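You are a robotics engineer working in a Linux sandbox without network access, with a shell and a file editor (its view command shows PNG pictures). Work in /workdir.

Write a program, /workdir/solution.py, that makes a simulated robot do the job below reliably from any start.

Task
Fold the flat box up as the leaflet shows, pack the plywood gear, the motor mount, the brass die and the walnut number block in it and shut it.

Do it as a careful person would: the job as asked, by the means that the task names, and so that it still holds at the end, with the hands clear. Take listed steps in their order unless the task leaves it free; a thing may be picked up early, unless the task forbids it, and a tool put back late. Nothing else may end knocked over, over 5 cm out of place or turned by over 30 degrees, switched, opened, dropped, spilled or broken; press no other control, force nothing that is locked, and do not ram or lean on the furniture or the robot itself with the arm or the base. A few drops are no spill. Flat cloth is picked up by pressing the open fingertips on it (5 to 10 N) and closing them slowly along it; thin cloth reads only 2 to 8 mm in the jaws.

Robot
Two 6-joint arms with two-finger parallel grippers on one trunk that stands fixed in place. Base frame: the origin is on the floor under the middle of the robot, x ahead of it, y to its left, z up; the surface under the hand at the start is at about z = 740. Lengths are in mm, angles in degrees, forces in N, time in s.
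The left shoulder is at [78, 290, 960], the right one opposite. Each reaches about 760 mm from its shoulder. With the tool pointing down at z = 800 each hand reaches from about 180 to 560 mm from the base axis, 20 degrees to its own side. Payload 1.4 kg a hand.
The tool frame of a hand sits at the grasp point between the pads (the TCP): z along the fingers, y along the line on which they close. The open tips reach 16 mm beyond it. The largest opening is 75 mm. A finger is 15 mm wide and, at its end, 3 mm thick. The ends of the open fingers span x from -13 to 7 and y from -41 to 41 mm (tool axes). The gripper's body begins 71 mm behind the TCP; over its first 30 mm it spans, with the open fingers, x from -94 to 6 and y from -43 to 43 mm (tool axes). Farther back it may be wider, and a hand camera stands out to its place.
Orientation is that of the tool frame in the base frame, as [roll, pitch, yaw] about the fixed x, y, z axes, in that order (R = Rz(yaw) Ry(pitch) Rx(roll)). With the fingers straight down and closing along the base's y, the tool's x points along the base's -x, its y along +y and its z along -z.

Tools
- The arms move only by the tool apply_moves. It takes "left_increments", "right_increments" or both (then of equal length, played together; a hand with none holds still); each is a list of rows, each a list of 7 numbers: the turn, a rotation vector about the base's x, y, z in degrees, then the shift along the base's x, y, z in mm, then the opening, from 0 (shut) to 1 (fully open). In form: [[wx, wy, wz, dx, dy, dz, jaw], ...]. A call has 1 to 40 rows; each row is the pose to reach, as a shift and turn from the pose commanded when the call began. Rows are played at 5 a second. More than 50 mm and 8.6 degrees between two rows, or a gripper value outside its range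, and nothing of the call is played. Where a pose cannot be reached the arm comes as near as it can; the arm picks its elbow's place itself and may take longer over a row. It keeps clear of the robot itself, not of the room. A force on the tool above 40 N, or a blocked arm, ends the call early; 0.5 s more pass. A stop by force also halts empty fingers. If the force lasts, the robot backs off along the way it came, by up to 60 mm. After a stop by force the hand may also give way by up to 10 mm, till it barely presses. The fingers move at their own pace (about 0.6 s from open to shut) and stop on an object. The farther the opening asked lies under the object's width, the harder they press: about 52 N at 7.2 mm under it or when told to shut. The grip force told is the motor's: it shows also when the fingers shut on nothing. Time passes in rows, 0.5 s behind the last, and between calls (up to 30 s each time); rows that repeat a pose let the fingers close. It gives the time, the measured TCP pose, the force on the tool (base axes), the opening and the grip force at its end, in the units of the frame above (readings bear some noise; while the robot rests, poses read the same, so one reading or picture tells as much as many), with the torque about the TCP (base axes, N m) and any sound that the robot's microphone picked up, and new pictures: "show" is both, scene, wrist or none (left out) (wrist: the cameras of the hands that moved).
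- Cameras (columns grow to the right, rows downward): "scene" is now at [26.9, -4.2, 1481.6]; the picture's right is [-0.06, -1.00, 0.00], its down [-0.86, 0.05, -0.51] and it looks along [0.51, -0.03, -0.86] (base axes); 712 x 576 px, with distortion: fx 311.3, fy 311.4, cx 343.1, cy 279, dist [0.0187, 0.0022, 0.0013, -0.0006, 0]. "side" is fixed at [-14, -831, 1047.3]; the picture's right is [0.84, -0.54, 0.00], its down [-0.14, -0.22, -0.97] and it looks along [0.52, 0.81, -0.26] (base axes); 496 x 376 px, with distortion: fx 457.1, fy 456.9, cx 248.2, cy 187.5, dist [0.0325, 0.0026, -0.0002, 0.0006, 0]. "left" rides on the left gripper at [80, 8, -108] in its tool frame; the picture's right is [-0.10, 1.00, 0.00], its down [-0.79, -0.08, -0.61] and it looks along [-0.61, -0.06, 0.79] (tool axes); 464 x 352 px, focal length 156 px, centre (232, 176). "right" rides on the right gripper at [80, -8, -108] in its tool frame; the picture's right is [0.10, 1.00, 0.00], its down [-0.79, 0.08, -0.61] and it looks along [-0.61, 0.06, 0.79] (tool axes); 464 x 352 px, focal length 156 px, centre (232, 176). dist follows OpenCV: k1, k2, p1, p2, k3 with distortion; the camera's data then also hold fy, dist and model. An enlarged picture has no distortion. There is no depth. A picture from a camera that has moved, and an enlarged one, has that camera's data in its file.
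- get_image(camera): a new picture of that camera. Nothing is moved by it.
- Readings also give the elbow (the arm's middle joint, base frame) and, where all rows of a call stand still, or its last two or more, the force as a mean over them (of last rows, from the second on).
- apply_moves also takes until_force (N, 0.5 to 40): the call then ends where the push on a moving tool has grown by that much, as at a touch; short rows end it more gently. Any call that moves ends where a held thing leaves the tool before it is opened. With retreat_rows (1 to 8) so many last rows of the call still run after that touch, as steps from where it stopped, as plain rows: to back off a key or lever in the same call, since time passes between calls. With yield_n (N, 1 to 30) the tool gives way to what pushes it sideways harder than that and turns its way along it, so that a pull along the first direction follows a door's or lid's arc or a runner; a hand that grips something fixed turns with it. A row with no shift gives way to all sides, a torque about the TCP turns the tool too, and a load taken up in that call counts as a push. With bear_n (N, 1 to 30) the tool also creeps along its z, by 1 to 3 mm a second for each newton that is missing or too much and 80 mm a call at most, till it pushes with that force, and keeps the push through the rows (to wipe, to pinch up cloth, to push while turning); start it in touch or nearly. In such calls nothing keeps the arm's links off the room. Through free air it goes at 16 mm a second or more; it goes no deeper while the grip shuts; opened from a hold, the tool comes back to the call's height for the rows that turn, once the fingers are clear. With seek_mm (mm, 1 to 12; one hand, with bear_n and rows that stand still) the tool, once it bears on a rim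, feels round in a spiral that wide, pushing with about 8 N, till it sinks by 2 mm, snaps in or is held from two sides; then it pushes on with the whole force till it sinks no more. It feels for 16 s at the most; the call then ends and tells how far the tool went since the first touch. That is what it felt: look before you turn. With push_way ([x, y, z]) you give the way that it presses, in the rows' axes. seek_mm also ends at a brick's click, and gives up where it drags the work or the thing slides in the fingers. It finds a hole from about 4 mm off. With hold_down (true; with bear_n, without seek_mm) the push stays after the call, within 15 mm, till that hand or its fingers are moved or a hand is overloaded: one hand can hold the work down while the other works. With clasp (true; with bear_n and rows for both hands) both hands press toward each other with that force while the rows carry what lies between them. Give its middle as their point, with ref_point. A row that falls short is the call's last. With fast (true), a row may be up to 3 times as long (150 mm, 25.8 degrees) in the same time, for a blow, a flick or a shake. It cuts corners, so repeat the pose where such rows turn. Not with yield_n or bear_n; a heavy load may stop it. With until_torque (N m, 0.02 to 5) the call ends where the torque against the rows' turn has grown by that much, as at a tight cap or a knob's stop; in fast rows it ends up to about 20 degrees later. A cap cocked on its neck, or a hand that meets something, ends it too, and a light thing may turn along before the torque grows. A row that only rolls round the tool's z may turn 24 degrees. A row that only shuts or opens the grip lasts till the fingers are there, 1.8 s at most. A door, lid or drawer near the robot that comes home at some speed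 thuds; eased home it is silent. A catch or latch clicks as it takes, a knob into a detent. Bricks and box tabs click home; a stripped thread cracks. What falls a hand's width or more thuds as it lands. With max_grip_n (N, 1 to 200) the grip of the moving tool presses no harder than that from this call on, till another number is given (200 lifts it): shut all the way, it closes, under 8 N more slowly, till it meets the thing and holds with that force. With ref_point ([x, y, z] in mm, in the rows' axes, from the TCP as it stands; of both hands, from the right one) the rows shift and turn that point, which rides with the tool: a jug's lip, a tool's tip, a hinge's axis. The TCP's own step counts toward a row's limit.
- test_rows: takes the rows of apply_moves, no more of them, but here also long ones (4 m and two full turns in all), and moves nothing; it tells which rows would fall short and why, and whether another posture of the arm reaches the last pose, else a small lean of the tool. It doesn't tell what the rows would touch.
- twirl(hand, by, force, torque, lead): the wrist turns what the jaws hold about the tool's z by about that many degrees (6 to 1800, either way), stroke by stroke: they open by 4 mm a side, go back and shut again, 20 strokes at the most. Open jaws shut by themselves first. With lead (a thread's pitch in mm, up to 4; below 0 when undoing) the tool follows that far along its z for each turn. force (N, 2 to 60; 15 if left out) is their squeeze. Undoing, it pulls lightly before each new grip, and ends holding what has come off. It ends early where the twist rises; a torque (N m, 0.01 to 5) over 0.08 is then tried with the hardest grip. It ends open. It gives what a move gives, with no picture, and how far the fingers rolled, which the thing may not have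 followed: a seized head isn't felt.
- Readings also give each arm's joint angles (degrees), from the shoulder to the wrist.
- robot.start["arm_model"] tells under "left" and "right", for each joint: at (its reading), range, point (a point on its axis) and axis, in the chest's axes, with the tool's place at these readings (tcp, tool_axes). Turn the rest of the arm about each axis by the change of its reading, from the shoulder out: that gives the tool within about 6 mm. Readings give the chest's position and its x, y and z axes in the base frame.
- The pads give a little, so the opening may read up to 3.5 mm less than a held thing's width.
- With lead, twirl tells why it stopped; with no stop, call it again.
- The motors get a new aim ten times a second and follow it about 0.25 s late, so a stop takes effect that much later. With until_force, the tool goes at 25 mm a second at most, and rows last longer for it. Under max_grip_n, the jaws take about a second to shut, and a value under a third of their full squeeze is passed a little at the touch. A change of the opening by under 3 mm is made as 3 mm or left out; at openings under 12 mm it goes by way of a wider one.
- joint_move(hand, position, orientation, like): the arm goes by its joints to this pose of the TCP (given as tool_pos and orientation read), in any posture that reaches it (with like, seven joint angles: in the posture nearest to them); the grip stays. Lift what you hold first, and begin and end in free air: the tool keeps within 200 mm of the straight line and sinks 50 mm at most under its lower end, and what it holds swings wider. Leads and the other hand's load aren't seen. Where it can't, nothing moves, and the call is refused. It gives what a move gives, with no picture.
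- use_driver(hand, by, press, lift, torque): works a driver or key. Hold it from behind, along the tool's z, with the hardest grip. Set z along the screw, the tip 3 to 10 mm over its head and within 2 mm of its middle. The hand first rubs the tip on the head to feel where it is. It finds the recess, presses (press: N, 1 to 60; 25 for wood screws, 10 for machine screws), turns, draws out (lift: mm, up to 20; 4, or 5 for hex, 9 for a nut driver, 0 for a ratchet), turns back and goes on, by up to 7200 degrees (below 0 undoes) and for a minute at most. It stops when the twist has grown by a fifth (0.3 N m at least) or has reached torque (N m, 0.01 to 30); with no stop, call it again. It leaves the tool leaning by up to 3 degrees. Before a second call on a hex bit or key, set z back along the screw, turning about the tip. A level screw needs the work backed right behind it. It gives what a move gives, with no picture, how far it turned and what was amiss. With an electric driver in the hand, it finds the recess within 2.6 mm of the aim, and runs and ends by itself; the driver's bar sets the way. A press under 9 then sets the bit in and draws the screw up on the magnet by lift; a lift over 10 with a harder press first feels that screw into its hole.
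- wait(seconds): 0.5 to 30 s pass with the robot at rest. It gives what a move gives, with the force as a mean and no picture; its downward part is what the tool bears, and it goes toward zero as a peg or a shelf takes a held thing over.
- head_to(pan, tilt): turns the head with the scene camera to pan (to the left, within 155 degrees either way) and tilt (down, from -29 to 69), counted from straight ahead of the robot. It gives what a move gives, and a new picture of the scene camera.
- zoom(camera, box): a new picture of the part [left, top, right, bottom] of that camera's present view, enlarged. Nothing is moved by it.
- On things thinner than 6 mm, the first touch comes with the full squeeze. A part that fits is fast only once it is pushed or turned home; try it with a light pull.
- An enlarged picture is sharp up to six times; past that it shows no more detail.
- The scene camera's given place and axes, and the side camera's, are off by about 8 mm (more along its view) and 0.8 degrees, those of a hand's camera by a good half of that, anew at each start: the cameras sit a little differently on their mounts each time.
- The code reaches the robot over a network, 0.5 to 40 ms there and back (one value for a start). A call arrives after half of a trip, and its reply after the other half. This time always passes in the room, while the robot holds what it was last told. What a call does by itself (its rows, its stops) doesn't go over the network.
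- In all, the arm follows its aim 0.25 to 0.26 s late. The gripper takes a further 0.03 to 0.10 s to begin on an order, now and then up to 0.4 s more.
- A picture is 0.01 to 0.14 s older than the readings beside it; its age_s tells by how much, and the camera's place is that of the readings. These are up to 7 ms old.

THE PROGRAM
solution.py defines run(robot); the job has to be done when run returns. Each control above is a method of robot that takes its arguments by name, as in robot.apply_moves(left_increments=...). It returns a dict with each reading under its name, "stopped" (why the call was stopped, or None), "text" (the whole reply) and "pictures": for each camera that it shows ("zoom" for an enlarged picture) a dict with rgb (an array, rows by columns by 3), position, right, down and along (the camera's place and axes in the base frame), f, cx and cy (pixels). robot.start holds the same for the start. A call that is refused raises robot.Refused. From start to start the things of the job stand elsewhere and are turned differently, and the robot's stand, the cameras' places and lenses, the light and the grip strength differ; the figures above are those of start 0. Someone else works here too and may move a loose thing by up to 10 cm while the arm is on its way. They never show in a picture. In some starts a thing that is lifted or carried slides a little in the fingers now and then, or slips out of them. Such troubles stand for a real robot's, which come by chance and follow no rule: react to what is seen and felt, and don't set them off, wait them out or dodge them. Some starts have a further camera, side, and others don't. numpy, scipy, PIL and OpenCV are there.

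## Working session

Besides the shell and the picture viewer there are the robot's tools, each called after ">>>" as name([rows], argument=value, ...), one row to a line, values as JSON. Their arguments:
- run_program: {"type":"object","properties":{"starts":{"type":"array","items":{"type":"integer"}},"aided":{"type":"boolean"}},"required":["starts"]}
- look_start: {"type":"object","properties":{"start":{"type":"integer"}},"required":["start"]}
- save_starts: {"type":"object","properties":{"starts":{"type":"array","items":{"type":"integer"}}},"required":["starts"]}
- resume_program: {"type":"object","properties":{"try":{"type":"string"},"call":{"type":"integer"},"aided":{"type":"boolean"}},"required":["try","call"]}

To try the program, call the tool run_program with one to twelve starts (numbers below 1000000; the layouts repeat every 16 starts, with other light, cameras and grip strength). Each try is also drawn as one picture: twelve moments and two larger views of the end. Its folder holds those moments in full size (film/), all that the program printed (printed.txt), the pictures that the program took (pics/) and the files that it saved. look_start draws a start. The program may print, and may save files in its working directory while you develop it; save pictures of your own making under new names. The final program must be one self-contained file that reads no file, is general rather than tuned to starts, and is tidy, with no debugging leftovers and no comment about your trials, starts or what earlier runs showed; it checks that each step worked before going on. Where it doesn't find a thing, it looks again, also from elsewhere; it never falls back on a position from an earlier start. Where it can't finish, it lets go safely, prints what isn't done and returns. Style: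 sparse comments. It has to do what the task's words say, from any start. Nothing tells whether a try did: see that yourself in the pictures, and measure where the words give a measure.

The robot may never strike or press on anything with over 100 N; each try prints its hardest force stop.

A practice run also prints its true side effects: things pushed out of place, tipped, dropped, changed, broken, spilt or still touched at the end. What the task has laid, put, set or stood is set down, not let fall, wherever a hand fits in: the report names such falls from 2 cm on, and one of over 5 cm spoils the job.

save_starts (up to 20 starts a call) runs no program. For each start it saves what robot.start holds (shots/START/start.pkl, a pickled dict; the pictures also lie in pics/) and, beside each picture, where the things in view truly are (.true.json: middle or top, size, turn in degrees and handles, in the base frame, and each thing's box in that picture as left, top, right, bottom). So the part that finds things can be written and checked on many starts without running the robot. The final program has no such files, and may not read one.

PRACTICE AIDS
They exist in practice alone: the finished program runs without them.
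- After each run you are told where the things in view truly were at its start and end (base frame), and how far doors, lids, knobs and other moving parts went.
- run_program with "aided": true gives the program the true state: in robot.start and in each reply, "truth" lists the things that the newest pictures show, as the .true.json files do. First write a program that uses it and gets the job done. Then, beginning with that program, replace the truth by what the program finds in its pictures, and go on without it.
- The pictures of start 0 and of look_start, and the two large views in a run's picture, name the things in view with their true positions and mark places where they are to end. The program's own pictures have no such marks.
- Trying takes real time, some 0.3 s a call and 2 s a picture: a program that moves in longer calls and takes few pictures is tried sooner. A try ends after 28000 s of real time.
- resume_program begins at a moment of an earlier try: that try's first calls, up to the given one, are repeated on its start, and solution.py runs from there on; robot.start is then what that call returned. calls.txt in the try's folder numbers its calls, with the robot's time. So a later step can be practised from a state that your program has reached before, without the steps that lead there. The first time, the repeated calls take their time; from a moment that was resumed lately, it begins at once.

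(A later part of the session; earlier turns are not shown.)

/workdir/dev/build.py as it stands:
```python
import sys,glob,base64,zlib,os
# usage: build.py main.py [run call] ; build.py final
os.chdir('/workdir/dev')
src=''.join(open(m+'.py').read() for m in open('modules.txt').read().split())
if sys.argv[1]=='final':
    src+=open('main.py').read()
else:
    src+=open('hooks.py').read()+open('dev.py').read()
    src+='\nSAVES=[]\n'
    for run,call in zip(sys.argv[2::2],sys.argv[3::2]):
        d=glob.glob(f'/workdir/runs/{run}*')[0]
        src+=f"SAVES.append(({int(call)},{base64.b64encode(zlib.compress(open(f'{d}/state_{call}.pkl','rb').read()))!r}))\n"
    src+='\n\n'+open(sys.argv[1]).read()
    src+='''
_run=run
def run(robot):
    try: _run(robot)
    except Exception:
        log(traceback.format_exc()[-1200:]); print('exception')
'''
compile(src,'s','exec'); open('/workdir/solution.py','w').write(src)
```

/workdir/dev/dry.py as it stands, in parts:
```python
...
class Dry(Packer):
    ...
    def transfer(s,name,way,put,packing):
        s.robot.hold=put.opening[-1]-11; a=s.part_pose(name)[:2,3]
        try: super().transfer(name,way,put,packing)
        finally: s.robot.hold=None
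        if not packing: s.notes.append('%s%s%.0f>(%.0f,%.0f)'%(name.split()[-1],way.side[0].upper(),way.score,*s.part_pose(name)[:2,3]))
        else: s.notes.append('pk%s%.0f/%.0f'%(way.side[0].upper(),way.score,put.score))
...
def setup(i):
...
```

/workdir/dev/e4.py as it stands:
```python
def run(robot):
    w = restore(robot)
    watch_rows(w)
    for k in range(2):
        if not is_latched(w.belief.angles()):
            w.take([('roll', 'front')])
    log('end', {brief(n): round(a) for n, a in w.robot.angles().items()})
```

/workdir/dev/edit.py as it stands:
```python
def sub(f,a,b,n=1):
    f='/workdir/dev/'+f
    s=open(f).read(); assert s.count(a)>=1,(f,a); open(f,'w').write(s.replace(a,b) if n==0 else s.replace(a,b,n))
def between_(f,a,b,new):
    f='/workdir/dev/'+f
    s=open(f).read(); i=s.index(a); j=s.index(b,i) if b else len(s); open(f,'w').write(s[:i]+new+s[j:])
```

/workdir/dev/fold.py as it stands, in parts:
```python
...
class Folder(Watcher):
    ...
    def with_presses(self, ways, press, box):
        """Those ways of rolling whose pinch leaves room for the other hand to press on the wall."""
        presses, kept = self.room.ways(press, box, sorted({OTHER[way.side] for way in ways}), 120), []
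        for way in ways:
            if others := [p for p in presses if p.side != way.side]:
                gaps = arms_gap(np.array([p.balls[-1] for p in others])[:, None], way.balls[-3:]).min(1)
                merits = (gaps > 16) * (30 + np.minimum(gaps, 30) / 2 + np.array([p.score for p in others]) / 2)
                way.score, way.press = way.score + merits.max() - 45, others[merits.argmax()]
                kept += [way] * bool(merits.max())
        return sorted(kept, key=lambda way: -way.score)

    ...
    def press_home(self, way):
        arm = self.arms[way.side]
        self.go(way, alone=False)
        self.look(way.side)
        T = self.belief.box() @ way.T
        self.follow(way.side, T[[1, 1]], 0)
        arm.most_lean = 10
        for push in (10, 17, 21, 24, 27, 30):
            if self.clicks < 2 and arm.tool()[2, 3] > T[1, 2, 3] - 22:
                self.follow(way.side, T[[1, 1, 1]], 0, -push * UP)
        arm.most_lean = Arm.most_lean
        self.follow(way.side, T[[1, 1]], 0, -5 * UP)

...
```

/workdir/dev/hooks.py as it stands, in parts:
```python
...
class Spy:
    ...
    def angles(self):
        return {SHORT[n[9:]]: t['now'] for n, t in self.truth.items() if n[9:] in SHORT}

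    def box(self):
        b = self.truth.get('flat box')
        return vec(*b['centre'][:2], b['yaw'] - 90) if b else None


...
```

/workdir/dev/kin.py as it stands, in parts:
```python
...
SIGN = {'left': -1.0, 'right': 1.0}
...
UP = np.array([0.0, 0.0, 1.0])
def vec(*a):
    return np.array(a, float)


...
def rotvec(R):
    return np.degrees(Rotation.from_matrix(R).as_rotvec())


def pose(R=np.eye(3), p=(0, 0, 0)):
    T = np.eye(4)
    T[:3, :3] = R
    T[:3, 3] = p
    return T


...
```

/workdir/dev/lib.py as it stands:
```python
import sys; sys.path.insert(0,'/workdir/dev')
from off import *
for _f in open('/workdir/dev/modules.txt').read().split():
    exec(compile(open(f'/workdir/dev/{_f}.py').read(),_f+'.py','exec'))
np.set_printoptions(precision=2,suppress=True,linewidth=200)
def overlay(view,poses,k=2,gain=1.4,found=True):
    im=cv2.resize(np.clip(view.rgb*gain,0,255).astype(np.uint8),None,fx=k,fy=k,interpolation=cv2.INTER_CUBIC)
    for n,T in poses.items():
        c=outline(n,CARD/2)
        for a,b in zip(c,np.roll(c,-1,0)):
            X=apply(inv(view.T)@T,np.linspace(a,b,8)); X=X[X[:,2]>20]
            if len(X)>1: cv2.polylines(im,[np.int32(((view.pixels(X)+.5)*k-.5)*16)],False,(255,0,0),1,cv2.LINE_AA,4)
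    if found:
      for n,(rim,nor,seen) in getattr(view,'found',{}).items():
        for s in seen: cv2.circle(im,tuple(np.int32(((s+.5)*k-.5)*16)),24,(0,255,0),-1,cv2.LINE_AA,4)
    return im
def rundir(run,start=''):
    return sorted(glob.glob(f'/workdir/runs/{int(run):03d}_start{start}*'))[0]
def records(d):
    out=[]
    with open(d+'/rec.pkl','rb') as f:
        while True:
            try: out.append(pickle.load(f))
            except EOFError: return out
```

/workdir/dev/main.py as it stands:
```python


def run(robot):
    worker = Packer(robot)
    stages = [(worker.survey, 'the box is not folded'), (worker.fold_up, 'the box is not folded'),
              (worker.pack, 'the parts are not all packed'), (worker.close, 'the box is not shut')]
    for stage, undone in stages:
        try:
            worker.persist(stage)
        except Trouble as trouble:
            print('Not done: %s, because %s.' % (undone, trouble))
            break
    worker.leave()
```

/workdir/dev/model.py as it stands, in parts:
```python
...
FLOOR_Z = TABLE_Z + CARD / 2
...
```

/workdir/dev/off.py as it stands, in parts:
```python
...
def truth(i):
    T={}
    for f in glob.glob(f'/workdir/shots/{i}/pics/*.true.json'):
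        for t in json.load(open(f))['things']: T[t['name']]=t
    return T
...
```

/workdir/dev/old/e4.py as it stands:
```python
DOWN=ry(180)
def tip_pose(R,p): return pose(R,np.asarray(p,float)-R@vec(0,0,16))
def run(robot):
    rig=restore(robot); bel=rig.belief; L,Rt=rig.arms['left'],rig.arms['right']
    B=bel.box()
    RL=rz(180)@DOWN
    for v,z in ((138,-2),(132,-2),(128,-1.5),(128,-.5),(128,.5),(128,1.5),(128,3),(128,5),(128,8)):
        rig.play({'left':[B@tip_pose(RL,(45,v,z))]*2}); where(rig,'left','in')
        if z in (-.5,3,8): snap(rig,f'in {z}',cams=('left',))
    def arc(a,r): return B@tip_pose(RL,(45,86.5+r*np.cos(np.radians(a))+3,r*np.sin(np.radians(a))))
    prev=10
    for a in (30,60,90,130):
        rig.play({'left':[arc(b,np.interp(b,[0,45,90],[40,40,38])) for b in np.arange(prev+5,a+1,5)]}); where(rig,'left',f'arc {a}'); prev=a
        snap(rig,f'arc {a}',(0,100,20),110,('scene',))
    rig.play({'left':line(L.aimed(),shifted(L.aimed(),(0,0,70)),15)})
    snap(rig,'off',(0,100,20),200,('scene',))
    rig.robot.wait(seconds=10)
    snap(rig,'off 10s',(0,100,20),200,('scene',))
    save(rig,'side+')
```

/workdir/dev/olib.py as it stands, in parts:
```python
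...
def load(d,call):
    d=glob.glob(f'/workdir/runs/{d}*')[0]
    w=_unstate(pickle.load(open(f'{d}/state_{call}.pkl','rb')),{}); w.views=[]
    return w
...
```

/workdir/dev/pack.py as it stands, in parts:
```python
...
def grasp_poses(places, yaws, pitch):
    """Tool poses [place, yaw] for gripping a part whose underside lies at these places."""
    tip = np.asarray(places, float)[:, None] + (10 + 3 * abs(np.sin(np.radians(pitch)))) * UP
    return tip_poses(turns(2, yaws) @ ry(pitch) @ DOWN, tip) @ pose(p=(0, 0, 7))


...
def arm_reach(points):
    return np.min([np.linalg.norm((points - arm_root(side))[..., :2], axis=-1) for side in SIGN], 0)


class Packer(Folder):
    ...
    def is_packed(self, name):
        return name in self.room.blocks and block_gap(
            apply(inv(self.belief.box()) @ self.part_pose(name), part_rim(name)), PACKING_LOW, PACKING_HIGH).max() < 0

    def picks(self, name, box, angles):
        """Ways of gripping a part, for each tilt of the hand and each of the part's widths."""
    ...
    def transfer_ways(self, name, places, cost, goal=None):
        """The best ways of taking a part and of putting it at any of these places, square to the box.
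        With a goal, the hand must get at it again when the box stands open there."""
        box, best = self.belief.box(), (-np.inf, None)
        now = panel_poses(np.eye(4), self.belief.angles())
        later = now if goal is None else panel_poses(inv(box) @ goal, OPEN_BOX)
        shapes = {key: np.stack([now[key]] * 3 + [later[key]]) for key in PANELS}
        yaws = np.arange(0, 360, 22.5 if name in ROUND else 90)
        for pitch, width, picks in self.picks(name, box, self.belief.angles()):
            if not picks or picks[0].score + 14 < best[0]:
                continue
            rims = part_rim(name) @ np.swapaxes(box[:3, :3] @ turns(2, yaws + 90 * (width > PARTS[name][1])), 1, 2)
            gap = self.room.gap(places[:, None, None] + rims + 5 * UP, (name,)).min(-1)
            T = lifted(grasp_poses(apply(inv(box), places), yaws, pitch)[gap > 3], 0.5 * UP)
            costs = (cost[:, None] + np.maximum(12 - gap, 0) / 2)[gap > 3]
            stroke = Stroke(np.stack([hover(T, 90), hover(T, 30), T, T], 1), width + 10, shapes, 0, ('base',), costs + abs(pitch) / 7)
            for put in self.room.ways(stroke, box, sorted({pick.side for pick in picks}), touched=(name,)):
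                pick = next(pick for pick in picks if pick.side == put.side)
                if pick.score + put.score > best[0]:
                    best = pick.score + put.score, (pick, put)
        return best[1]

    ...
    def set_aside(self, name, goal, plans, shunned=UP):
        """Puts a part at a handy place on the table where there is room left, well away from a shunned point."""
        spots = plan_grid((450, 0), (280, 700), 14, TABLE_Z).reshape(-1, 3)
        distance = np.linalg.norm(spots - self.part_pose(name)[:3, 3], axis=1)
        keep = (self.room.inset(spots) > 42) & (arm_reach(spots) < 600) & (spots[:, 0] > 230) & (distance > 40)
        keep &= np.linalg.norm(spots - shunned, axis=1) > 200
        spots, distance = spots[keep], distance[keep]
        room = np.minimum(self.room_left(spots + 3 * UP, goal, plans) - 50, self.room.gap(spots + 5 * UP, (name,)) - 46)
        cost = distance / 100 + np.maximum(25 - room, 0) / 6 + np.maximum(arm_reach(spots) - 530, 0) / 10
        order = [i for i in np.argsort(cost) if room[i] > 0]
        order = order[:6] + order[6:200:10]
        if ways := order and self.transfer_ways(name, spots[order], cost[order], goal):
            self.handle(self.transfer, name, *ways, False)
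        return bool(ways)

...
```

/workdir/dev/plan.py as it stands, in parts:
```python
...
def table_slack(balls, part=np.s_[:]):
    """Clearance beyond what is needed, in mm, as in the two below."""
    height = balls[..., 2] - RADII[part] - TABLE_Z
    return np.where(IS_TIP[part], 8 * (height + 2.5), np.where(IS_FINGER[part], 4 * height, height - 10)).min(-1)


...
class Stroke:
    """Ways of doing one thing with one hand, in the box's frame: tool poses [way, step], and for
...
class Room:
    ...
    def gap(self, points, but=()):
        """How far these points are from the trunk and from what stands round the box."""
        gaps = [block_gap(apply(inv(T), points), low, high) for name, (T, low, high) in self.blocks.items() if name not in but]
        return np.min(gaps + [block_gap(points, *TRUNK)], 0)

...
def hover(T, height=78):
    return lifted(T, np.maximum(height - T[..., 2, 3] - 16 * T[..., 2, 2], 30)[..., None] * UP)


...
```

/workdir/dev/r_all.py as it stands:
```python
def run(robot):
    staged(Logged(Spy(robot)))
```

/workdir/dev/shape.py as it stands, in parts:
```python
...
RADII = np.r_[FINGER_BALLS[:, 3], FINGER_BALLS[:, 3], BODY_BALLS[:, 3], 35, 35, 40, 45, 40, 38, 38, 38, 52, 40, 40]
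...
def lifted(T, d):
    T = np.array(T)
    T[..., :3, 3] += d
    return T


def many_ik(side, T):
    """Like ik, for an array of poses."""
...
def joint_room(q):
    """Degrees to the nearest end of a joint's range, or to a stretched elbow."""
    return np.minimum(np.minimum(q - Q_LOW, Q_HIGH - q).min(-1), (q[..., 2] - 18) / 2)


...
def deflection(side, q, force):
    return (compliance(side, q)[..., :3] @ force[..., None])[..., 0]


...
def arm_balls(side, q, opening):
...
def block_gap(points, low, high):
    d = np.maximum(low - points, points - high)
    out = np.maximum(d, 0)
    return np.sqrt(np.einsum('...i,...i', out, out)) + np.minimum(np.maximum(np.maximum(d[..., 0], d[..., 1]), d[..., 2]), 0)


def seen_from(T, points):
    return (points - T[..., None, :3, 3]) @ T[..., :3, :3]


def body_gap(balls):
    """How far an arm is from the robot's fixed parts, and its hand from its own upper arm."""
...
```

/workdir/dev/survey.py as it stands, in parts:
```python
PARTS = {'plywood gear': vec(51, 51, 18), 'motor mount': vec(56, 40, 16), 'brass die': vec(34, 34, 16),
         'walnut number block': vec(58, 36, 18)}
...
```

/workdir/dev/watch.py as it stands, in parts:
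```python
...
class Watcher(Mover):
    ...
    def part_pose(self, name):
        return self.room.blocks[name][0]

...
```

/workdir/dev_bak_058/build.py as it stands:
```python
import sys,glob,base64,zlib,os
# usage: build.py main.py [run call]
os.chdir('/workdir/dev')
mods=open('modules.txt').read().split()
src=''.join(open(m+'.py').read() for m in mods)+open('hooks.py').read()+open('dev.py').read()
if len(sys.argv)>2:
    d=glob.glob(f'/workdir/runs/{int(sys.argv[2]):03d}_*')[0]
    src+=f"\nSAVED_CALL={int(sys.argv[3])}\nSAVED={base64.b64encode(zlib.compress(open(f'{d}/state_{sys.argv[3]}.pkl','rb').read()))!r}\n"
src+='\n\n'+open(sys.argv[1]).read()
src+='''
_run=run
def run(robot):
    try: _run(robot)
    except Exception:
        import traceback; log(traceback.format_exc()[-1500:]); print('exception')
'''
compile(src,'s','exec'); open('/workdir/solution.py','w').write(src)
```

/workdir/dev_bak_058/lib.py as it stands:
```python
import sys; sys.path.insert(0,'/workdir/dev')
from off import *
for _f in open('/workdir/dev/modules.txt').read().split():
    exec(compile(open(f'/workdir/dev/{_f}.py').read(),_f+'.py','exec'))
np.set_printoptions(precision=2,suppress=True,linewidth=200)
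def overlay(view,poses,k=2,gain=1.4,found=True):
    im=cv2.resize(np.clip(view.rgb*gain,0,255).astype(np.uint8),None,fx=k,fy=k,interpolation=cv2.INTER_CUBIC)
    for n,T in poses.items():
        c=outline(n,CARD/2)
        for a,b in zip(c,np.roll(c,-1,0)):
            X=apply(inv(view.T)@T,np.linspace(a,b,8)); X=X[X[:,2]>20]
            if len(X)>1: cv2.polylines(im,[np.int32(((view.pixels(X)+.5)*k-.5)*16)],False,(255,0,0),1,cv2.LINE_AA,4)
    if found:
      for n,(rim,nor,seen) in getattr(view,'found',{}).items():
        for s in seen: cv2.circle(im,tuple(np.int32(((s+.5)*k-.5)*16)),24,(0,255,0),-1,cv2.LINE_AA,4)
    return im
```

```bash
cd /workdir/dev; cat shape.py; python3 lg.py 073_start21; python3 lg.py 074_start24; cat calls.py
```

```text
TRUNK, NECK = (vec(-80, -430, 790), vec(160, 430, 850)), (vec(-90, -40, 850), vec(-5, 40, 1600))
ARM_BASE = vec(5, 245, 850), vec(115, 355, 1010)
TIP = vec(0, 0, 16)
DOWN = ry(180)
STIFFNESS = vec(1.15, 1.3, 1.25, 0.25, 0.22, 0.18)
# Balls (x, y, z, radius) in the tool's frame; a finger's y counts from its pad.
FINGER_BALLS = np.array([
    (3.5, 1, 13.5, 2.5), (-3, 1, 13.5, 2.5), (2, 2, 3, 4), (-13, 2, 1, 4), (1, 3, -12, 5), (-14, 3, -12, 5),
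    (-28, 3, -13, 5), (-1, 6, -28, 8), (-22, 6, -28, 8), (-44, 5, -28, 7), (-3, 12, -49, 12), (-28, 12, -49, 12),
    (-52, 10, -47, 11), (-72, 8, -47, 9), (-90, 8, -51, 8)], float)
BODY_BALLS = np.array([(x, y, -76, 16) for x in (-6, -44, -82) for y in (-32, 0, 32)]
                      + [(-44, 0, z, 33) for z in (-105, -135, -165)]
                      + [(x, 0, -121, 10) for x in (5, 25, 45, 65)] + [(88, 0, -118, 27)], float)
RADII = np.r_[FINGER_BALLS[:, 3], FINGER_BALLS[:, 3], BODY_BALLS[:, 3], 35, 35, 40, 45, 40, 38, 38, 38, 52, 40, 40]
IS_FINGER = np.arange(len(RADII)) < 2 * len(FINGER_BALLS)
IS_TIP = IS_FINGER & (RADII < 4.5)
HAND = np.arange(len(RADII)) < 2 * len(FINGER_BALLS) + len(BODY_BALLS)
SHUT_FINGERS = np.array([(x, s * np.interp(d, (0, 28, 72), (2.7, 5, 23) if x > 0 else (2.7, 5, 14)), -d)
                         for d in np.arange(0, 56, 2.0) for x in (6, -5 - d) for s in (-1, 1)])


def turns(axis, degrees):
    a = np.radians(np.asarray(degrees, float))
    R = np.zeros(a.shape + (3, 3))
    i, j = (axis + 1) % 3, (axis + 2) % 3
    R[..., axis, axis], R[..., i, i], R[..., j, j], R[..., j, i], R[..., i, j] = 1, np.cos(a), np.cos(a), np.sin(a), -np.sin(a)
    return R


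def poses_of(R, p):
    T = np.zeros(np.broadcast_shapes(R.shape[:-2], np.shape(p)[:-1]) + (4, 4))
    T[..., :3, :3], T[..., :3, 3], T[..., 3, 3] = R, p, 1
    return T


def tip_poses(R, tip):
    """Tool poses with these orientations whose fingertips lie at these points."""
    return poses_of(R, tip - R @ TIP)


def lifted(T, d):
    T = np.array(T)
    T[..., :3, 3] += d
    return T


def many_ik(side, T):
    """Like ik, for an array of poses."""
    s, R = SIGN[side], T[..., :3, :3]
    w = T[..., :3, 3] - R @ TCP_IN_WRIST - arm_root(side)
    phi = np.degrees(np.arctan2(w[..., 1], w[..., 0]))
    M = turns(2, -phi) @ R
    a = np.arctan2(M[..., 0, 2], M[..., 2, 2]) % (2 * np.pi)
    c = -np.degrees(np.arcsin(np.clip(M[..., 1, 2], -1, 1)))
    d = np.degrees(np.arctan2(M[..., 1, 0], M[..., 1, 1]))
    r, h = np.hypot(w[..., 0], w[..., 1]) - 20 - WRIST * np.sin(a), w[..., 2] - WRIST * np.cos(a)
    bend = np.arccos(np.clip((r * r + h * h - UPPER ** 2 - FORE ** 2) / (2 * UPPER * FORE), -1, 1))
    q2 = np.degrees(np.arctan2(r, h) - np.arctan2(FORE * np.sin(bend), UPPER + FORE * np.cos(bend)))
    q3 = np.degrees(bend) + FORE_BEND
    return np.stack([s * phi, q2, q3, np.degrees(a) - q2 - q3, 90 + s * c, s * d], -1)


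def joint_room(q):
    """Degrees to the nearest end of a joint's range, or to a stretched elbow."""
    return np.minimum(np.minimum(q - Q_LOW, Q_HIGH - q).min(-1), (q[..., 2] - 18) / 2)


def links(side, q):
    """Each joint's place and the axes of the link behind it, for an array of joint angles."""
    s = SIGN[side]
    Z = turns(2, s * q[..., 0])
    shoulder = arm_root(side) + 20 * Z[..., 0]
    elbow = shoulder + UPPER * (Z @ turns(1, q[..., 1]))[..., 2]
    F = Z @ turns(1, q[..., 1] + q[..., 2])
    pitch = elbow + 245 * F[..., 2] - 60 * F[..., 0]
    A = Z @ turns(1, q[..., 1] + q[..., 2] + q[..., 3])
    R = A @ turns(0, s * (q[..., 4] - 90)) @ turns(2, s * q[..., 5])
    return shoulder, elbow, pitch, pitch + WRIST * A[..., 2], F, A, R


def compliance(side, q):
    """Degrees that each soft joint gives for a force (N) and a torque (N m) at the fingertips."""
    shoulder, elbow, pitch, wrist, _, A, R = links(side, q)
    tip, s = wrist + R @ (TCP_IN_WRIST + TIP), SIGN[side]
    joints = [(arm_root(side), s * UP + 0 * tip), (shoulder, A[..., 1]), (elbow, A[..., 1]), (pitch, A[..., 1]),
              (wrist, s * A[..., 0]), (wrist, s * R[..., 2])]
    return np.stack([np.concatenate([np.cross(axis, tip - p) / 1000, axis], -1) for p, axis in joints], -2) / STIFFNESS[:, None]


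def deflection(side, q, force):
    return (compliance(side, q)[..., :3] @ force[..., None])[..., 0]


def hand_balls(T, opening):
    """Centres of the balls that stand for a hand."""
    finger = FINGER_BALLS[:, :3]
    local = np.r_[finger, finger * (1, -1, 1), BODY_BALLS[:, :3]]
    spread = np.outer(np.r_[np.ones(len(finger)), -np.ones(len(finger)), np.zeros(len(BODY_BALLS))], (0, 0.5, 0))
    return T[..., None, :3, 3] + (local + np.asarray(opening, float)[..., None, None] * spread) @ np.swapaxes(T[..., :3, :3], -1, -2)


def arm_balls(side, q, opening):
    shoulder, elbow, pitch, wrist, F, A, R = links(side, q)
    hand = hand_balls(tip_poses(R, wrist + R @ (TCP_IN_WRIST + TIP)), opening)
    rest = [wrist - 48 * A[..., 0], wrist - 70 * A[..., 0], (wrist + pitch) / 2 - 30 * A[..., 0]]
    rest += [pitch - k * F[..., 2] for k in (0, 45, 90, 135, 180)]
    rest += [elbow - 25 * F[..., 0], 0.7 * elbow + 0.3 * shoulder, 0.4 * elbow + 0.6 * shoulder]
    return np.concatenate([hand, np.stack(rest, -2)], -2)


def block_gap(points, low, high):
    d = np.maximum(low - points, points - high)
    out = np.maximum(d, 0)
    return np.sqrt(np.einsum('...i,...i', out, out)) + np.minimum(np.maximum(np.maximum(d[..., 0], d[..., 1]), d[..., 2]), 0)


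def seen_from(T, points):
    return (points - T[..., None, :3, 3]) @ T[..., :3, :3]


def body_gap(balls):
    """How far an arm is from the robot's fixed parts, and its hand from its own upper arm."""
    fixed = np.minimum(block_gap(balls, *TRUNK), block_gap(balls, *NECK)) - RADII
    bases = block_gap(np.abs(balls[..., :-3, :]), *ARM_BASE) - RADII[:-3]
    bulky = HAND & ~IS_FINGER
    upper = np.linalg.norm(balls[..., bulky, None, :] - balls[..., None, -3:, :], axis=-1) - RADII[bulky, None] - RADII[-3:]
    return np.minimum(np.minimum(fixed.min(-1), bases.min(-1)), upper.min((-1, -2)))


def arms_gap(a, b):
    square = (a * a).sum(-1)[..., :, None] + (b * b).sum(-1)[..., None, :] - 2 * a @ np.swapaxes(b, -1, -2)
    return (np.sqrt(np.maximum(square, 0)) - RADII - RADII[:, None]).min((-1, -2))

246 t688 s245 roll front L -4 3 [0/23/15 n1 b1 F3] [3/28/19 n1 b3 F4] [7/30/19 n1 b4 F4] [15/32/19 n3 b6 F6] [29/38/21 n1 b3 F6] [22/29/17 n1 b5 F3] [10/28/18 n3 b6 F4] [14/28/18 n2 b5 F3] [17/28/18 n1 b2 F4] [26/27/16 n2 b5 F5] [42/24/16 n1 b2 F5] [52/24/16 n1 b4 F7] [69/24/16 n1 b4 F6] [87/24/16 n1 b3 F5] [84/24/16 n3 b12 F3] [84/29/17 n1 b6 F3] [86/28/17 n3 b10 F2] [82/29/18 n1 b2 F3] [88/30/19 n1 b3 F2] [88/36/22 n3 b6 F2] [87/44/28 n3 b6 F2] [87/58/33 n2 b6 F5] [86/64/41 n2 b5 F6] [87/71/57 n1 b2 F5] [88/71/70 n2 b5 F8] [88/74/89 n1 b3 F6] [90/67/113 n5 b1 F9] m344 g0 front 89/90 top 41/77! inner 56/102! s- 90/89
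347 t774 s346 roll front L -10 -2 [90/76/103 n1 b4 F2] [90/76/103 n1 b1 F2] [90/76/103 n1 b3 F4] [90/76/103 n1 b1 F3] [90/76/103 n1 b2 F3] [90/76/103 n1 b1 F3] [90/76/103 n1 b3 F3] [90/76/103 n1 b3 F2] [90/76/103 n1 b3 F2] [90/75/104 n1 b3 F3] [90/75/104 n1 b4 F2] [90/75/104 n1 b2 F3] [90/75/104 n1 b5 F3] [90/75/104 n2 b3 F3] [90/75/104 n1 b5 F2] [90/75/104 n1 b2 F1] [90/74/106 n1 b3 F5] >> 399 heard: click, click m403 g0 top 78/80 inner 101/99 s+ 90/89 fe+ 90/90 fe- 90/90
end { be- : 78 s- : 89 back : 0 fe- : 90 be+ : 86 w- : 0 s+ : 89 lid : 0 front : 90 fe+ : 90 top : 80 inner : 99} 

214 t625 s213 roll front L -2 5 [3/8/24 n1 b4 F3] [6/11/32 n1 b4 F4] [13/12/32 n1 b3 F4] [19/12/28 n3 b6 F5] [35/11/27 n1 b4 F5] [26/8/22 n3 b5 F3] [19/8/25 n1 b6 F2] [21/8/26 n1 b2 F4] [24/10/29 n1 b2 F4] [30/9/25 n1 b4 F4] [40/8/21 n3 b4 F6] [52/6/21 n1 b4 F7] [68/6/21 n1 b3 F6] [89/6/21 n1 b4 F4] [89/6/21 n3 b13 F1] [90/8/22 n1 b5 F2] [91/9/22 n3 b9 F4] [90/10/25 n1 b3 F3] [91/13/32 n1 b3 F3] [92/15/38 n3 b11 F2] [90/19/48 n3 b10 F4] [88/19/83 n1 b6 F4] [89/16/95 n1 b5 F6] [89/17/104 n3 b5 F10] [90/24/111 n3 b5 F17] [90/37/117 n2 b4 F20] [90/55/122 n1 b2 F14] m311 g1 front 51/52 top 43/33! inner 61/71! be+ 87/85
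318 t732 s317 roll front L 3 4 [52/33/71 n1 b2 F2] [52/33/71 n1 b1 F2] [52/33/71 n1 b3 F3] [52/33/71 n1 b1 F3] [53/33/71 n1 b4 F3] [66/33/71 n1 b5 F3] [81/32/69 n1 b5 F3] [82/32/69 n1 b6 F2] [83/32/68 n3 b6 F4] [87/30/68 n1 b3 F3] [90/31/68 n1 b6 F4] [85/32/69 n1 b5 F3] [87/33/78 n3 b6 F4] [88/32/91 n2 b5 F6] [89/36/102 n3 b3 F14] [90/53/119 n4 b7 F4] [90/59/120 n4 b7 F7] >> 381 heard: click, click m385 g0 front 89/90 top 78/79 inner 101/100 s+ 90/89 fe+ 90/90 s- 89/89 fe- 88/90
end { s+ : 89 fe+ : 90 be+ : 85 front : 90 back : 0 fe- : 90 be- : 85 top : 79 s- : 89 inner : 100 lid : 0 flap : 0} 
from olib import *
def show(d,a,b,tipframe=True):
    d=glob.glob(f'/workdir/runs/{d}*')[0]
    states=sorted(int(re.findall(r'(\d+).pkl',f)[0]) for f in glob.glob(d+'/state_*.pkl'))
    w=load(d.split('/')[-1],min([s for s in states if s>=b] or states[-1:]))
    box=None
    for r in records(d):
        if r[0]=='view' and r[1]<=b and r[6] is not None: box=r[6]
        if r[0]!='call' or not a<=r[1]<=b: continue
        _,n,name,k,rep,before=r
        if name!='apply_moves': 
            if name not in('get_image','zoom'): print(n,name)
            continue
        for side in SIGN:
            rows=k.get(side+'_increments')
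            if not rows: continue
            q=np.delete(np.array(rep[side+'_joint angles']),2)
            last=np.array(rows[-1]); C=pose(rot(last[:3])@before[side][:3,:3],before[side][:3,3]+last[3:6])
            lag=q-ik(side,C)[0]
            T=inv(box_pose(*box))@true_tool(side,w.belief[side],q,lag)
            wd=rep[side+'_gripper_width']
            tips=apply(T,[(0,wd/2,16),(0,-wd/2,16)])
            print(n,side[0],len(rows),'w%.0f/%.0f'%(wd,75*last[6]),'g%.0f'%rep[side+'_grip_force'],'tips',np.round(tips).astype(int).tolist(),'z',np.round(T[:3,2],2),'F',np.round(rep[side+'_contact_force']).astype(int),'lag',np.round(lag,1),'q',np.round(q).astype(int), (rep['stopped'] or '')[:30])
if __name__=='__main__': show(sys.argv[1],int(sys.argv[2]),int(sys.argv[3]))
```

```bash
cd /workdir/dev; cat > ed3.py <<'E'
from edit import *
sub('fold.py',"""                merits = (gaps > 16) * (30 + np.minimum(gaps, 30) / 2 + np.array([p.score for p in others]) / 2)
""","""                lean = np.abs(deflection(others[0].side, np.array([p.q[-1] for p in others]), -25 * UP)).max(1)
                merits = (gaps > 16) * (30 + np.minimum(gaps, 30) / 2 + np.array([p.score for p in others]) / 2 - np.maximum(lean - 9, 0))
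""")
sub('fold.py',"arm.most_lean = 10","arm.most_lean = 15")
E
python3 ed3.py; python3 build.py e4.py 065_start24 212 065_start21 244; python3 calls.py 074_start24 296 311
```

```text
296 l 4 w8/10 g42 tips [[84, 51, 14], [76, 51, 14]] z [ 0.  -0.4 -0.9] F [ 1  0 -2] lag [ 0.3 -0.4  0.3 -2.  -0.4  0.6] q [ 48  34 112  16 105  38] 
296 r 4 w0/0 g36 tips [[-40, -17, -2], [-40, -17, -2]] z [ 0.2 -0.1 -1. ] F [ 0 -3 25] lag [-0.4 -6.3 -3.2 -2.  -3.6  0.5] q [ 25  37 111  19  88  38] 
297 r 9 w0/0 g36 tips [[-40, -22, 89], [-40, -22, 89]] z [ 0.2 -0.2 -1. ] F [ 0  0 -2] lag [-0.4  1.3  2.  -1.5 -0.7 -0.1] q [ 25  25 104  36  89  38] 
298 joint_move
299 r 21 w0/0 g35 tips [[77, -48, 83], [77, -48, 83]] z [ 0.4  0.3 -0.9] F [-6 -2  0] lag [-0.2 -1.5  1.2 -0.9  1.3 -0.6] q [24 55 65 62 64 94] 
301 r 3 w0/0 g36 tips [[77, -49, 56], [77, -49, 56]] z [ 0.4  0.3 -0.9] F [0 0 1] lag [-0.1 -1.  -1.   1.1  1.1 -0.6] q [24 58 66 58 64 94] 
302 r 4 w0/0 g36 tips [[77, -50, 53], [77, -50, 53]] z [ 0.4  0.3 -0.9] F [ 3 -1 11] lag [-0.3 -4.3 -2.2  0.2 -4.7 -0.7] q [24 58 67 57 64 94] 
303 r 3 w0/0 g36 tips [[76, -48, 51], [76, -48, 51]] z [ 0.4  0.3 -0.9] F [-1 -3 19] lag [-0.5 -6.3 -3.5  0.5 -9.3 -0.7] q [24 59 67 57 63 94] 
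304 r 3 w0/0 g36 tips [[76, -48, 50], [76, -48, 50]] z [ 0.4  0.3 -0.9] F [-1 -3 19] lag [ -0.5  -6.6  -3.7   0.5 -10.3  -0.8] q [24 59 67 57 63 94] 
305 r 3 w0/0 g35 tips [[76, -48, 50], [76, -48, 50]] z [ 0.4  0.3 -0.9] F [ 0 -3 20] lag [ -0.5  -6.6  -3.7   0.5 -10.4  -0.7] q [24 59 67 57 62 94] 
306 r 3 w0/0 g36 tips [[76, -48, 50], [76, -48, 50]] z [ 0.4  0.3 -0.9] F [-1 -2 20] lag [ -0.5  -6.6  -3.7   0.5 -10.4  -0.7] q [24 59 67 57 62 94] 
307 r 3 w0/0 g36 tips [[76, -49, 50], [76, -49, 50]] z [ 0.4  0.3 -0.9] F [ 0 -3 20] lag [ -0.6  -6.6  -3.8   0.5 -10.5  -0.7] q [24 59 67 57 62 94] 
308 r 3 w0/0 g36 tips [[77, -49, 53], [77, -49, 53]] z [ 0.4  0.3 -0.9] F [ 0 -2  8] lag [-0.6 -2.2 -1.3  0.4 -3.5 -0.5] q [24 59 67 57 62 94] 
309 l 5 w75/75 g0 tips [[117, 51, 15], [42, 50, 13]] z [ 0.  -0.4 -0.9] F [ 0 -1  1] lag [ 0.4 -0.7 -0.5  0.3 -0.9  0.6] q [ 48  34 112  16 105  37] 
310 l 5 w75/75 g0 tips [[117, 52, 77], [42, 52, 75]] z [ 0.  -0.4 -0.9] F [ 0  0 -1] lag [ 0.1  1.6  1.4 -1.9  0.7  0.2] q [ 48  26 107  29 104  37] 
311 r 5 w0/0 g36 tips [[80, -50, 96], [80, -50, 96]] z [ 0.4  0.3 -0.9] F [ 0  0 -1] lag [-0.4  1.7  1.2 -0.8 -0.8 -0.4] q [24 54 64 63 62 94] 
```

>>> resume_program(try="065_start24", call=212, aided=true)

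```text
start 24: the program ran to its end; ended at 716 s after 105 calls; force stops 0; side effects: none; picture: runs/075_start24/film.png
truly, at the start (base frame, mm): flat box middle [261.0, 62.0, 741.0], turned -172.0 degrees; plywood gear middle [343.0, 376.0, 749.0], turned -27.0 degrees; flat box inside top [262.0, 61.0, 743.0], turned -172.0 degrees; motor mount middle [551.0, 526.0, 748.0], turned 84.0 degrees; brass die middle [356.0, 568.0, 748.0], turned -124.0 degrees; walnut number block middle [534.0, 392.0, 749.0], turned -13.0 degrees; flat box back wall middle [276.0, -44.0, 741.0], turned to -0.0 degrees (shut 90.0, open 0.0); flat box left side middle [372.0, 77.0, 741.0], turned to 0.0 degrees (shut 90.0, open 0.0); flat box right side middle [150.0, 47.0, 741.0], turned to -0.0 degrees (shut 90.0, open 0.0); flat box inner wall middle [239.0, 225.0, 741.0], turned to -0.0 degrees (shut 90.0, open 0.0); flat box left back ear middle [387.0, -28.0, 741.0], turned to 0.0 degrees (shut 90.0, open 0.0); flat box right back ear middle [165.0, -59.0, 741.0], turned to 0.0 degrees (shut 90.0, open 0.0); flat box front wall middle [247.0, 169.0, 741.0], turned to -0.0 degrees (shut 90.0, open 0.0); flat box wall top middle [243.0, 197.0, 741.0], turned to -0.0 degrees (shut 90.0, open 0.0); flat box left front ear middle [358.0, 184.0, 741.0], turned to -0.0 degrees (shut 90.0, open 0.0); flat box lid middle [290.0, -145.0, 741.0], turned to 0.0 degrees (shut 90.0, open 0.0)
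truly, at the end (base frame, mm): flat box middle [378.0, -64.0, 742.0], turned 172.0 degrees; plywood gear middle [343.0, 376.0, 749.0], turned -27.0 degrees; flat box inside top [377.0, -65.0, 743.0], turned 172.0 degrees; motor mount middle [551.0, 526.0, 748.0], turned 84.0 degrees; brass die middle [356.0, 568.0, 748.0], turned -124.0 degrees; walnut number block middle [534.0, 392.0, 749.0], turned -13.0 degrees; flat box wall top middle [389.0, 14.0, 793.0], turned to 79.4 degrees (shut 90.0, open 0.0); flat box right front ear middle [332.0, 22.0, 768.0], turned to 89.6 degrees (shut 90.0, open 0.0); flat box left front ear middle [446.0, 6.0, 768.0], turned to 89.6 degrees (shut 90.0, open 0.0); flat box inner wall middle [388.0, 10.0, 769.0], turned to 99.6 degrees (shut 90.0, open 0.0); flat box front wall middle [389.0, 17.0, 767.0], turned to 89.5 degrees (shut 90.0, open 0.0); flat box right side middle [291.0, -51.0, 767.0], turned to 88.8 degrees (shut 90.0, open 0.0); flat box left side middle [464.0, -76.0, 767.0], turned to 88.8 degrees (shut 90.0, open 0.0); flat box right back ear middle [308.0, -135.0, 768.0], turned to 84.7 degrees (shut 90.0, open 0.0); flat box left back ear middle [424.0, -152.0, 768.0], turned to 85.4 degrees (shut 90.0, open 0.0); flat box back wall middle [362.0, -170.0, 742.0], turned to -0.3 degrees (shut 90.0, open 0.0)
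truly, parts that move: flat box back wall turns from 90 (shut) to 0 (open) degrees: -0 at the start, -0.6 to 0.2 on the way, -0.3 at the end; flat box left side turns from 90 (shut) to 0 (open) degrees: 0 at the start, 0 to 88.8 on the way, 88.8 at the end; flat box right side turns from 90 (shut) to 0 (open) degrees: -0 at the start, -0 to 88.8 on the way, 88.8 at the end; flat box inner wall turns from 90 (shut) to 0 (open) degrees: -0 at the start, -0 to 124.4 on the way, 99.6 at the end; flat box left back ear turns from 90 (shut) to 0 (open) degrees: 0 at the start, 0 to 85.4 on the way, 85.4 at the end; flat box right back ear turns from 90 (shut) to 0 (open) degrees: 0 at the start, 0 to 84.8 on the way, 84.7 at the end; flat box front wall turns from 90 (shut) to 0 (open) degrees: -0 at the start, -0 to 91.9 on the way, 89.5 at the end; flat box wall top turns from 90 (shut) to 0 (open) degrees: -0 at the start, -0 to 80 on the way, 79.4 at the end
```

```bash
cd /workdir/dev; python3 lg.py 075_start24 | tail -3 | cut -c1-900; export OMP_NUM_THREADS=1 OPENBLAS_NUM_THREADS=1; cat > t4.py <<'E'
from dry import *
import pickle
room,belief,tries=pickle.load(open('/tmp/w2.pkl','rb'))
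w=setup(2); w.room,w.belief,w.tries=room,belief,tries
for a in w.arms.values(): a.belief=belief
print(belief['box'], {n:round(a) for n,a in belief.angles().items()})
for n,b in room.blocks.items(): print(n,b[0][:3,3].round(),rotvec(b[0][:3,:3]).round(),b[1].round(),b[2].round())
print(room.table)
for m in (10,5,0):
  room.margin=m
  for n in PARTS:
    if not w.is_packed(n):
        print(m,n,[(p,wd,len(k),k and round(k[0].score)) for p,wd,k in w.picks(n,belief.box(),belief.angles()) if k], arm_reach(w.part_pose(n)[:3,3]))
E
python3 t4.py; for i in $(seq 0 15); do python3 - <<E
from lib import *
t=truth($i)
print($i,' '.join('%s(%d,%d)'%(n.split()[-1],*t[n]['centre'][:2]) for n in t if not n.startswith('flat box ')))
E
done
```

```text
214 t625 s213 roll front L -7 -0 [2/8/24 n1 b4 F2] [6/11/32 n1 b4 F3] [13/12/32 n1 b3 F4] [20/11/27 n3 b5 F5] [36/11/27 n1 b3 F5] [25/8/23 n3 b4 F2] [20/7/23 n2 b4 F3] [20/8/25 n1 b5 F4] [24/9/28 n1 b4 F3] [29/9/25 n1 b5 F5] [41/8/21 n3 b3 F6] [51/6/21 n1 b4 F7] [66/6/21 n1 b4 F7] [86/6/21 n1 b2 F5] [88/6/21 n3 b10 F1] [89/8/21 n1 b4 F2] [91/8/22 n1 b5 F4] [91/10/26 n3 b7 F4] [91/13/33 n1 b5 F3] [91/15/39 n3 b13 F2] [89/19/51 n3 b10 F5] [86/18/84 n1 b5 F6] [89/17/97 n1 b5 F6] [89/17/100 n3 b8 F5] [90/19/110 n3 b9 F16] [90/25/119 n3 b6 F26] [91/56/122 n3 b6 F15] >> 311 heard: click, click m315 g0 front 89/90 top 78/79 inner 101/100 s+ 90/89 fe+ 90/90 be+ 87/85 s- 90/89 fe- 87/90
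end { s+ : 89 fe+ : 90 be+ : 85 front : 90 back : 0 fe- : 90 be- : 85 top : 79 s- : 89 inner : 100 lid : 0} 
[400. -40.  74.] {'front': 90, 'top': 78, 'inner': 101, 'back': 38, 'lid': 1, 'flap': 83, 'side+': 90, 'front_ear+': 90, 'back_ear+': 87, 'wing+': 83, 'side-': 90, 'front_ear-': 90, 'back_ear-': 87, 'wing-': 83}
wall 0 [ 601. -591.    0.] [  0.   0. -44.] [    0. -2000.     0.] [ 500. 2000. 2500.]
wall 1 [444. 451.   0.] [ 0.  0. 46.] [    0. -2000.     0.] [ 500. 2000. 2500.]
wall 3 [-558. -568.    0.] [  -0.   -0. -135.] [    0. -2000.     0.] [ 500. 2000. 2500.]
leaflet [ 447. -343.  740.] [  34.  -69. -112.] [-210.    0. -150.] [210. 335.   0.]
thing 4000 [ -54. -684.  740.] [ 0.  0. 45.] [-24. -24.  -0.] [24. 24. 28.]
thing [523. 163. 740.] [ 0.  0. 56.] [-55. -23.   0.] [55. 23. 28.]
walnut number block [548. 266. 740.] [   0.   -0. -110.] [-29. -18.   0.] [29. 18. 18.]
plywood gear [371.  -9. 743.] [ 0.  0. 74.] [-26. -26.   0.] [26. 26. 18.]
motor mount [441. -29. 743.] [ 0.  0. 74.] [-28. -20.   0.] [28. 20. 16.]
brass die [359. -73. 743.] [ 0.  0. 74.] [-17. -17.   0.] [17. 17. 16.]
(array([[  0.71,   0.7 ,   0.  ,   0.  ],
       [ -0.7 ,   0.71,   0.  ,   0.  ],
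       [  0.  ,   0.  ,   1.  , 740.  ],
       [  0.  ,   0.  ,   0.  ,   1.  ]]), array([ 147.79, -646.24, -500.  ]), array([843.05, 632.8 , 500.  ]))
10 walnut number block [] 489.18299234540024
5 walnut number block [] 489.18299234540024
0 walnut number block [] 489.18299234540024
0 box(368,-81) gear(698,20) mount(769,-110) die(742,139) block(573,48)
1 box(308,12) gear(253,311) mount(359,331) die(296,526) block(382,502) carriage(255,435)
2 box(268,-203) gear(465,-12) mount(577,38) die(614,110) block(670,26)
3 box(339,-207) gear(324,53) mount(415,25) die(557,-60) block(527,32) carriage(488,127)
4 box(263,-170) gear(624,-113) mount(544,0) die(555,-229) block(715,-1)
5 box(392,-136) gear(508,93) mount(684,187) die(739,56) block(600,122)
6 box(341,-128) gear(436,114) mount(688,167) die(526,166) block(611,50) leaflet(551,-376)
7 box(292,-309) gear(701,-64) mount(635,-3) die(562,-194) block(604,-102) carriage(523,92)
8 box(261,62) gear(343,376) mount(551,526) die(356,568) block(534,392) carriage(255,485)
9 box(325,-293) gear(581,-71) mount(381,7) die(502,-111) block(472,-35)
10 box(323,-173) gear(554,11) mount(667,-63) die(580,-116) block(675,75) carriage(523,163) leaflet(476,-488)
11 box(455,-164) gear(494,286) mount(550,135) die(316,102) block(585,235) carriage(355,285)
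12 box(261,-146) gear(512,-19) mount(647,228) die(655,27) block(381,106) carriage(523,163)
13 box(333,-137) gear(600,-73) mount(658,96) die(707,-123) block(432,135) leaflet(504,-398)
14 box(325,-154) gear(702,155) mount(558,-33) die(504,60) block(713,-9)
15 box(345,-180) gear(511,93) mount(609,-89) die(656,-37) block(710,95)
```

```bash
cd /workdir/dev; export OMP_NUM_THREADS=1 OPENBLAS_NUM_THREADS=1; cat >> t4.py <<'E'
name='walnut number block'; box=belief.box(); room.margin=10
for pitch in (0, 12, -12, 24, -24, 35, -35, 45, -45):
  for width,yaws in zip(PARTS[name][1::-1], ((0, 180), (90, 270))):
    T=w.part_pose(name)@grasp_poses([(0,0,0)],yaws,pitch)[0]
    for k in range(2):
      for side in SIGN:
        for op in (width+10,min(width+22,75)):
          q=many_ik(side,np.stack([hover(lifted(T[k],-FLOOR_Z*UP),75),lifted(T[k],-FLOOR_Z*UP)])+pose(np.zeros((3,3)),(0,0,FLOOR_Z))*np.array([[1],[1],[1],[0]]))
          if joint_room(q).min()<5: continue
          b=arm_balls(side,q,op)
          d={n:round((block_gap(seen_from(B,b),lo,hi)-RADII).min()) for n,(B,lo,hi) in room.blocks.items() if n in('wall 1','thing')}
          if min(d.values())>-5: print(pitch,width,k,side,op,round(joint_room(q).min()),d,round(table_slack(b).min()),round(body_gap(b).min()))
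E
python3 t4.py | tail -n +17
```

```text
5 walnut number block [] 489.18299234540024
0 walnut number block [] 489.18299234540024
-35 36.0 1 left 46.0 25 {'wall 1': 2, 'thing': 10} 28 128
-35 36.0 1 left 58.0 25 {'wall 1': 0, 'thing': 10} 28 128
-35 58.0 0 left 68.0 41 {'wall 1': -4, 'thing': 7} 28 147
-45 58.0 0 left 68.0 47 {'wall 1': 4, 'thing': 6} 3 150
-45 58.0 0 left 75 47 {'wall 1': 1, 'thing': 3} 3 150
```

```bash
cd /workdir/dev; export OMP_NUM_THREADS=1 OPENBLAS_NUM_THREADS=1; cat > ed3.py <<'E'
from edit import *
sub('pack.py',"""        keep &= np.linalg.norm(spots - shunned, axis=1) > 200
""","""        keep &= (np.linalg.norm(spots - shunned, axis=1) > 200) & (self.room.gap(spots + 160 * UP) > 105)
""")
sub('pack.py',"""            stroke = Stroke(np.stack([hover(T, 90), hover(T, 30), T, T], 1), width + 10, shapes, 0, ('base',), costs + abs(pitch) / 7)
""","""            openings = np.minimum(width + vec(10, 10, 10, 10 if goal is None else 28), 75)
            stroke = Stroke(np.stack([hover(T, 90), hover(T, 30), T, T], 1), openings, shapes, 0, ('base',), costs + abs(pitch) / 7)
""")
sub('dry.py',"put.opening[-1]-11","put.opening[0]-11")
sub('main.py',"except Trouble as trouble","except Exception as trouble")
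E
python3 ed3.py; (timeout 560 python3 dry.py 2 > /tmp/d2.txt 2>&1 & timeout 560 python3 dry.py 10 12 > /tmp/d10.txt 2>&1; wait); cat /tmp/d2.txt /tmp/d10.txt
```

```text
== 2 [ 268. -203.   70.]
   ('none of', [('prise', 'side+')]) 0s 56
   places 77s [(107, 10), (105, 10), (104, 10), (104, 10)]
   ('none of', [('prise', 'top')]) 0s 148
   places 69s [(84, 8), (82, 8), (79, 8), (78, 8)]
   ('none of', [('prise', 'wing+')]) 0s 356
   places 10s [(69, 5), (69, 5), (67, 5), (58, 5)]
   prR14 beR8 beR3 gearR9>(548,-112) rakeblockL10 CARRYR15(380,-80,68) prR12 beR7 beR8 prL-3 swR20 swR26 swL31 swL18 roL5 prR14 beR13 prR15 beR12 blockL-9>(394,126) CARRYL16(400,-40,74) prR10 beR7 beR8 liR19 swR16 pkL14/14 pkR7/13 pkL-12/8 pkL4/-5 shR27
   robot 622 s, 206 calls, cpu 191 s
== 10 [ 323. -173.   48.]
   ('none of', [('bend', 'side+')]) 0s 52
   places 57s [(166, 16), (164, 16), (162, 16), (97, 9)]
   ('none of', [('prise', 'top')]) 0s 143
   places 55s [(153, 15), (151, 15), (148, 15), (147, 15)]
   prR11 prR15 beR14 gearR5>(548,-210) rakemountR17 rakeblockL13 CARRYR15(400,-80,68) beR7 beR6 prL-4 swR29 swR26 swL31 swL15 roL5 prR15 beR11 prR2 beR2 beR4 prR15 beR13 liR20 swR16 pkR7/16 pkR8/11 pkL-2/9 pkR-7/-3 shR27
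   robot 576 s, 196 calls, cpu 150 s
== 12 [ 261. -146.   48.]
   ('none of', [('prise', 'side+'), ('bend', 'side-')]) 1s 24
   places 104s [(118, 11), (115, 11), (115, 11), (115, 11)]
   ('none of', [('prise', 'top')]) 0s 131
   places 86s [(84, 8), (82, 8), (79, 8), (78, 8)]
   ('none of', [('sweep', 'back_ear+')]) 2s 214
   places 32s [(54, 4), (53, 4), (44, 4), (30, 1)]
   ('none of', [('prise', 'wing+')]) 0s 363
   places 9s [(69, 5), (69, 5), (67, 5), (67, 5)]
   prR13 blockR9>(562,-210) gearR8>(562,-112) CARRYR15(380,-80,68) beR13 prR11 beR8 beR4 prL-3 swR25 swL31 swL20 CARRYL16(380,-60,68) swR15 roL6 prR15 beR12 prR15 beR12 CARRYL16(400,-40,74) prR10 beR7 beR9 liR19 swR16 pkR9/13 pkR6/13 pkL-9/-0 rakemountL4 rakemountL8 mountL-3>(394,126) pkL9/3 shR27
   robot 624 s, 218 calls, cpu 272 s
```

```bash
cd /workdir/dev; python3 build.py final; cp ../solution.py /workdir/dev/final_v1.py; python3 build.py r_all.py
```

```text
(no output)
```

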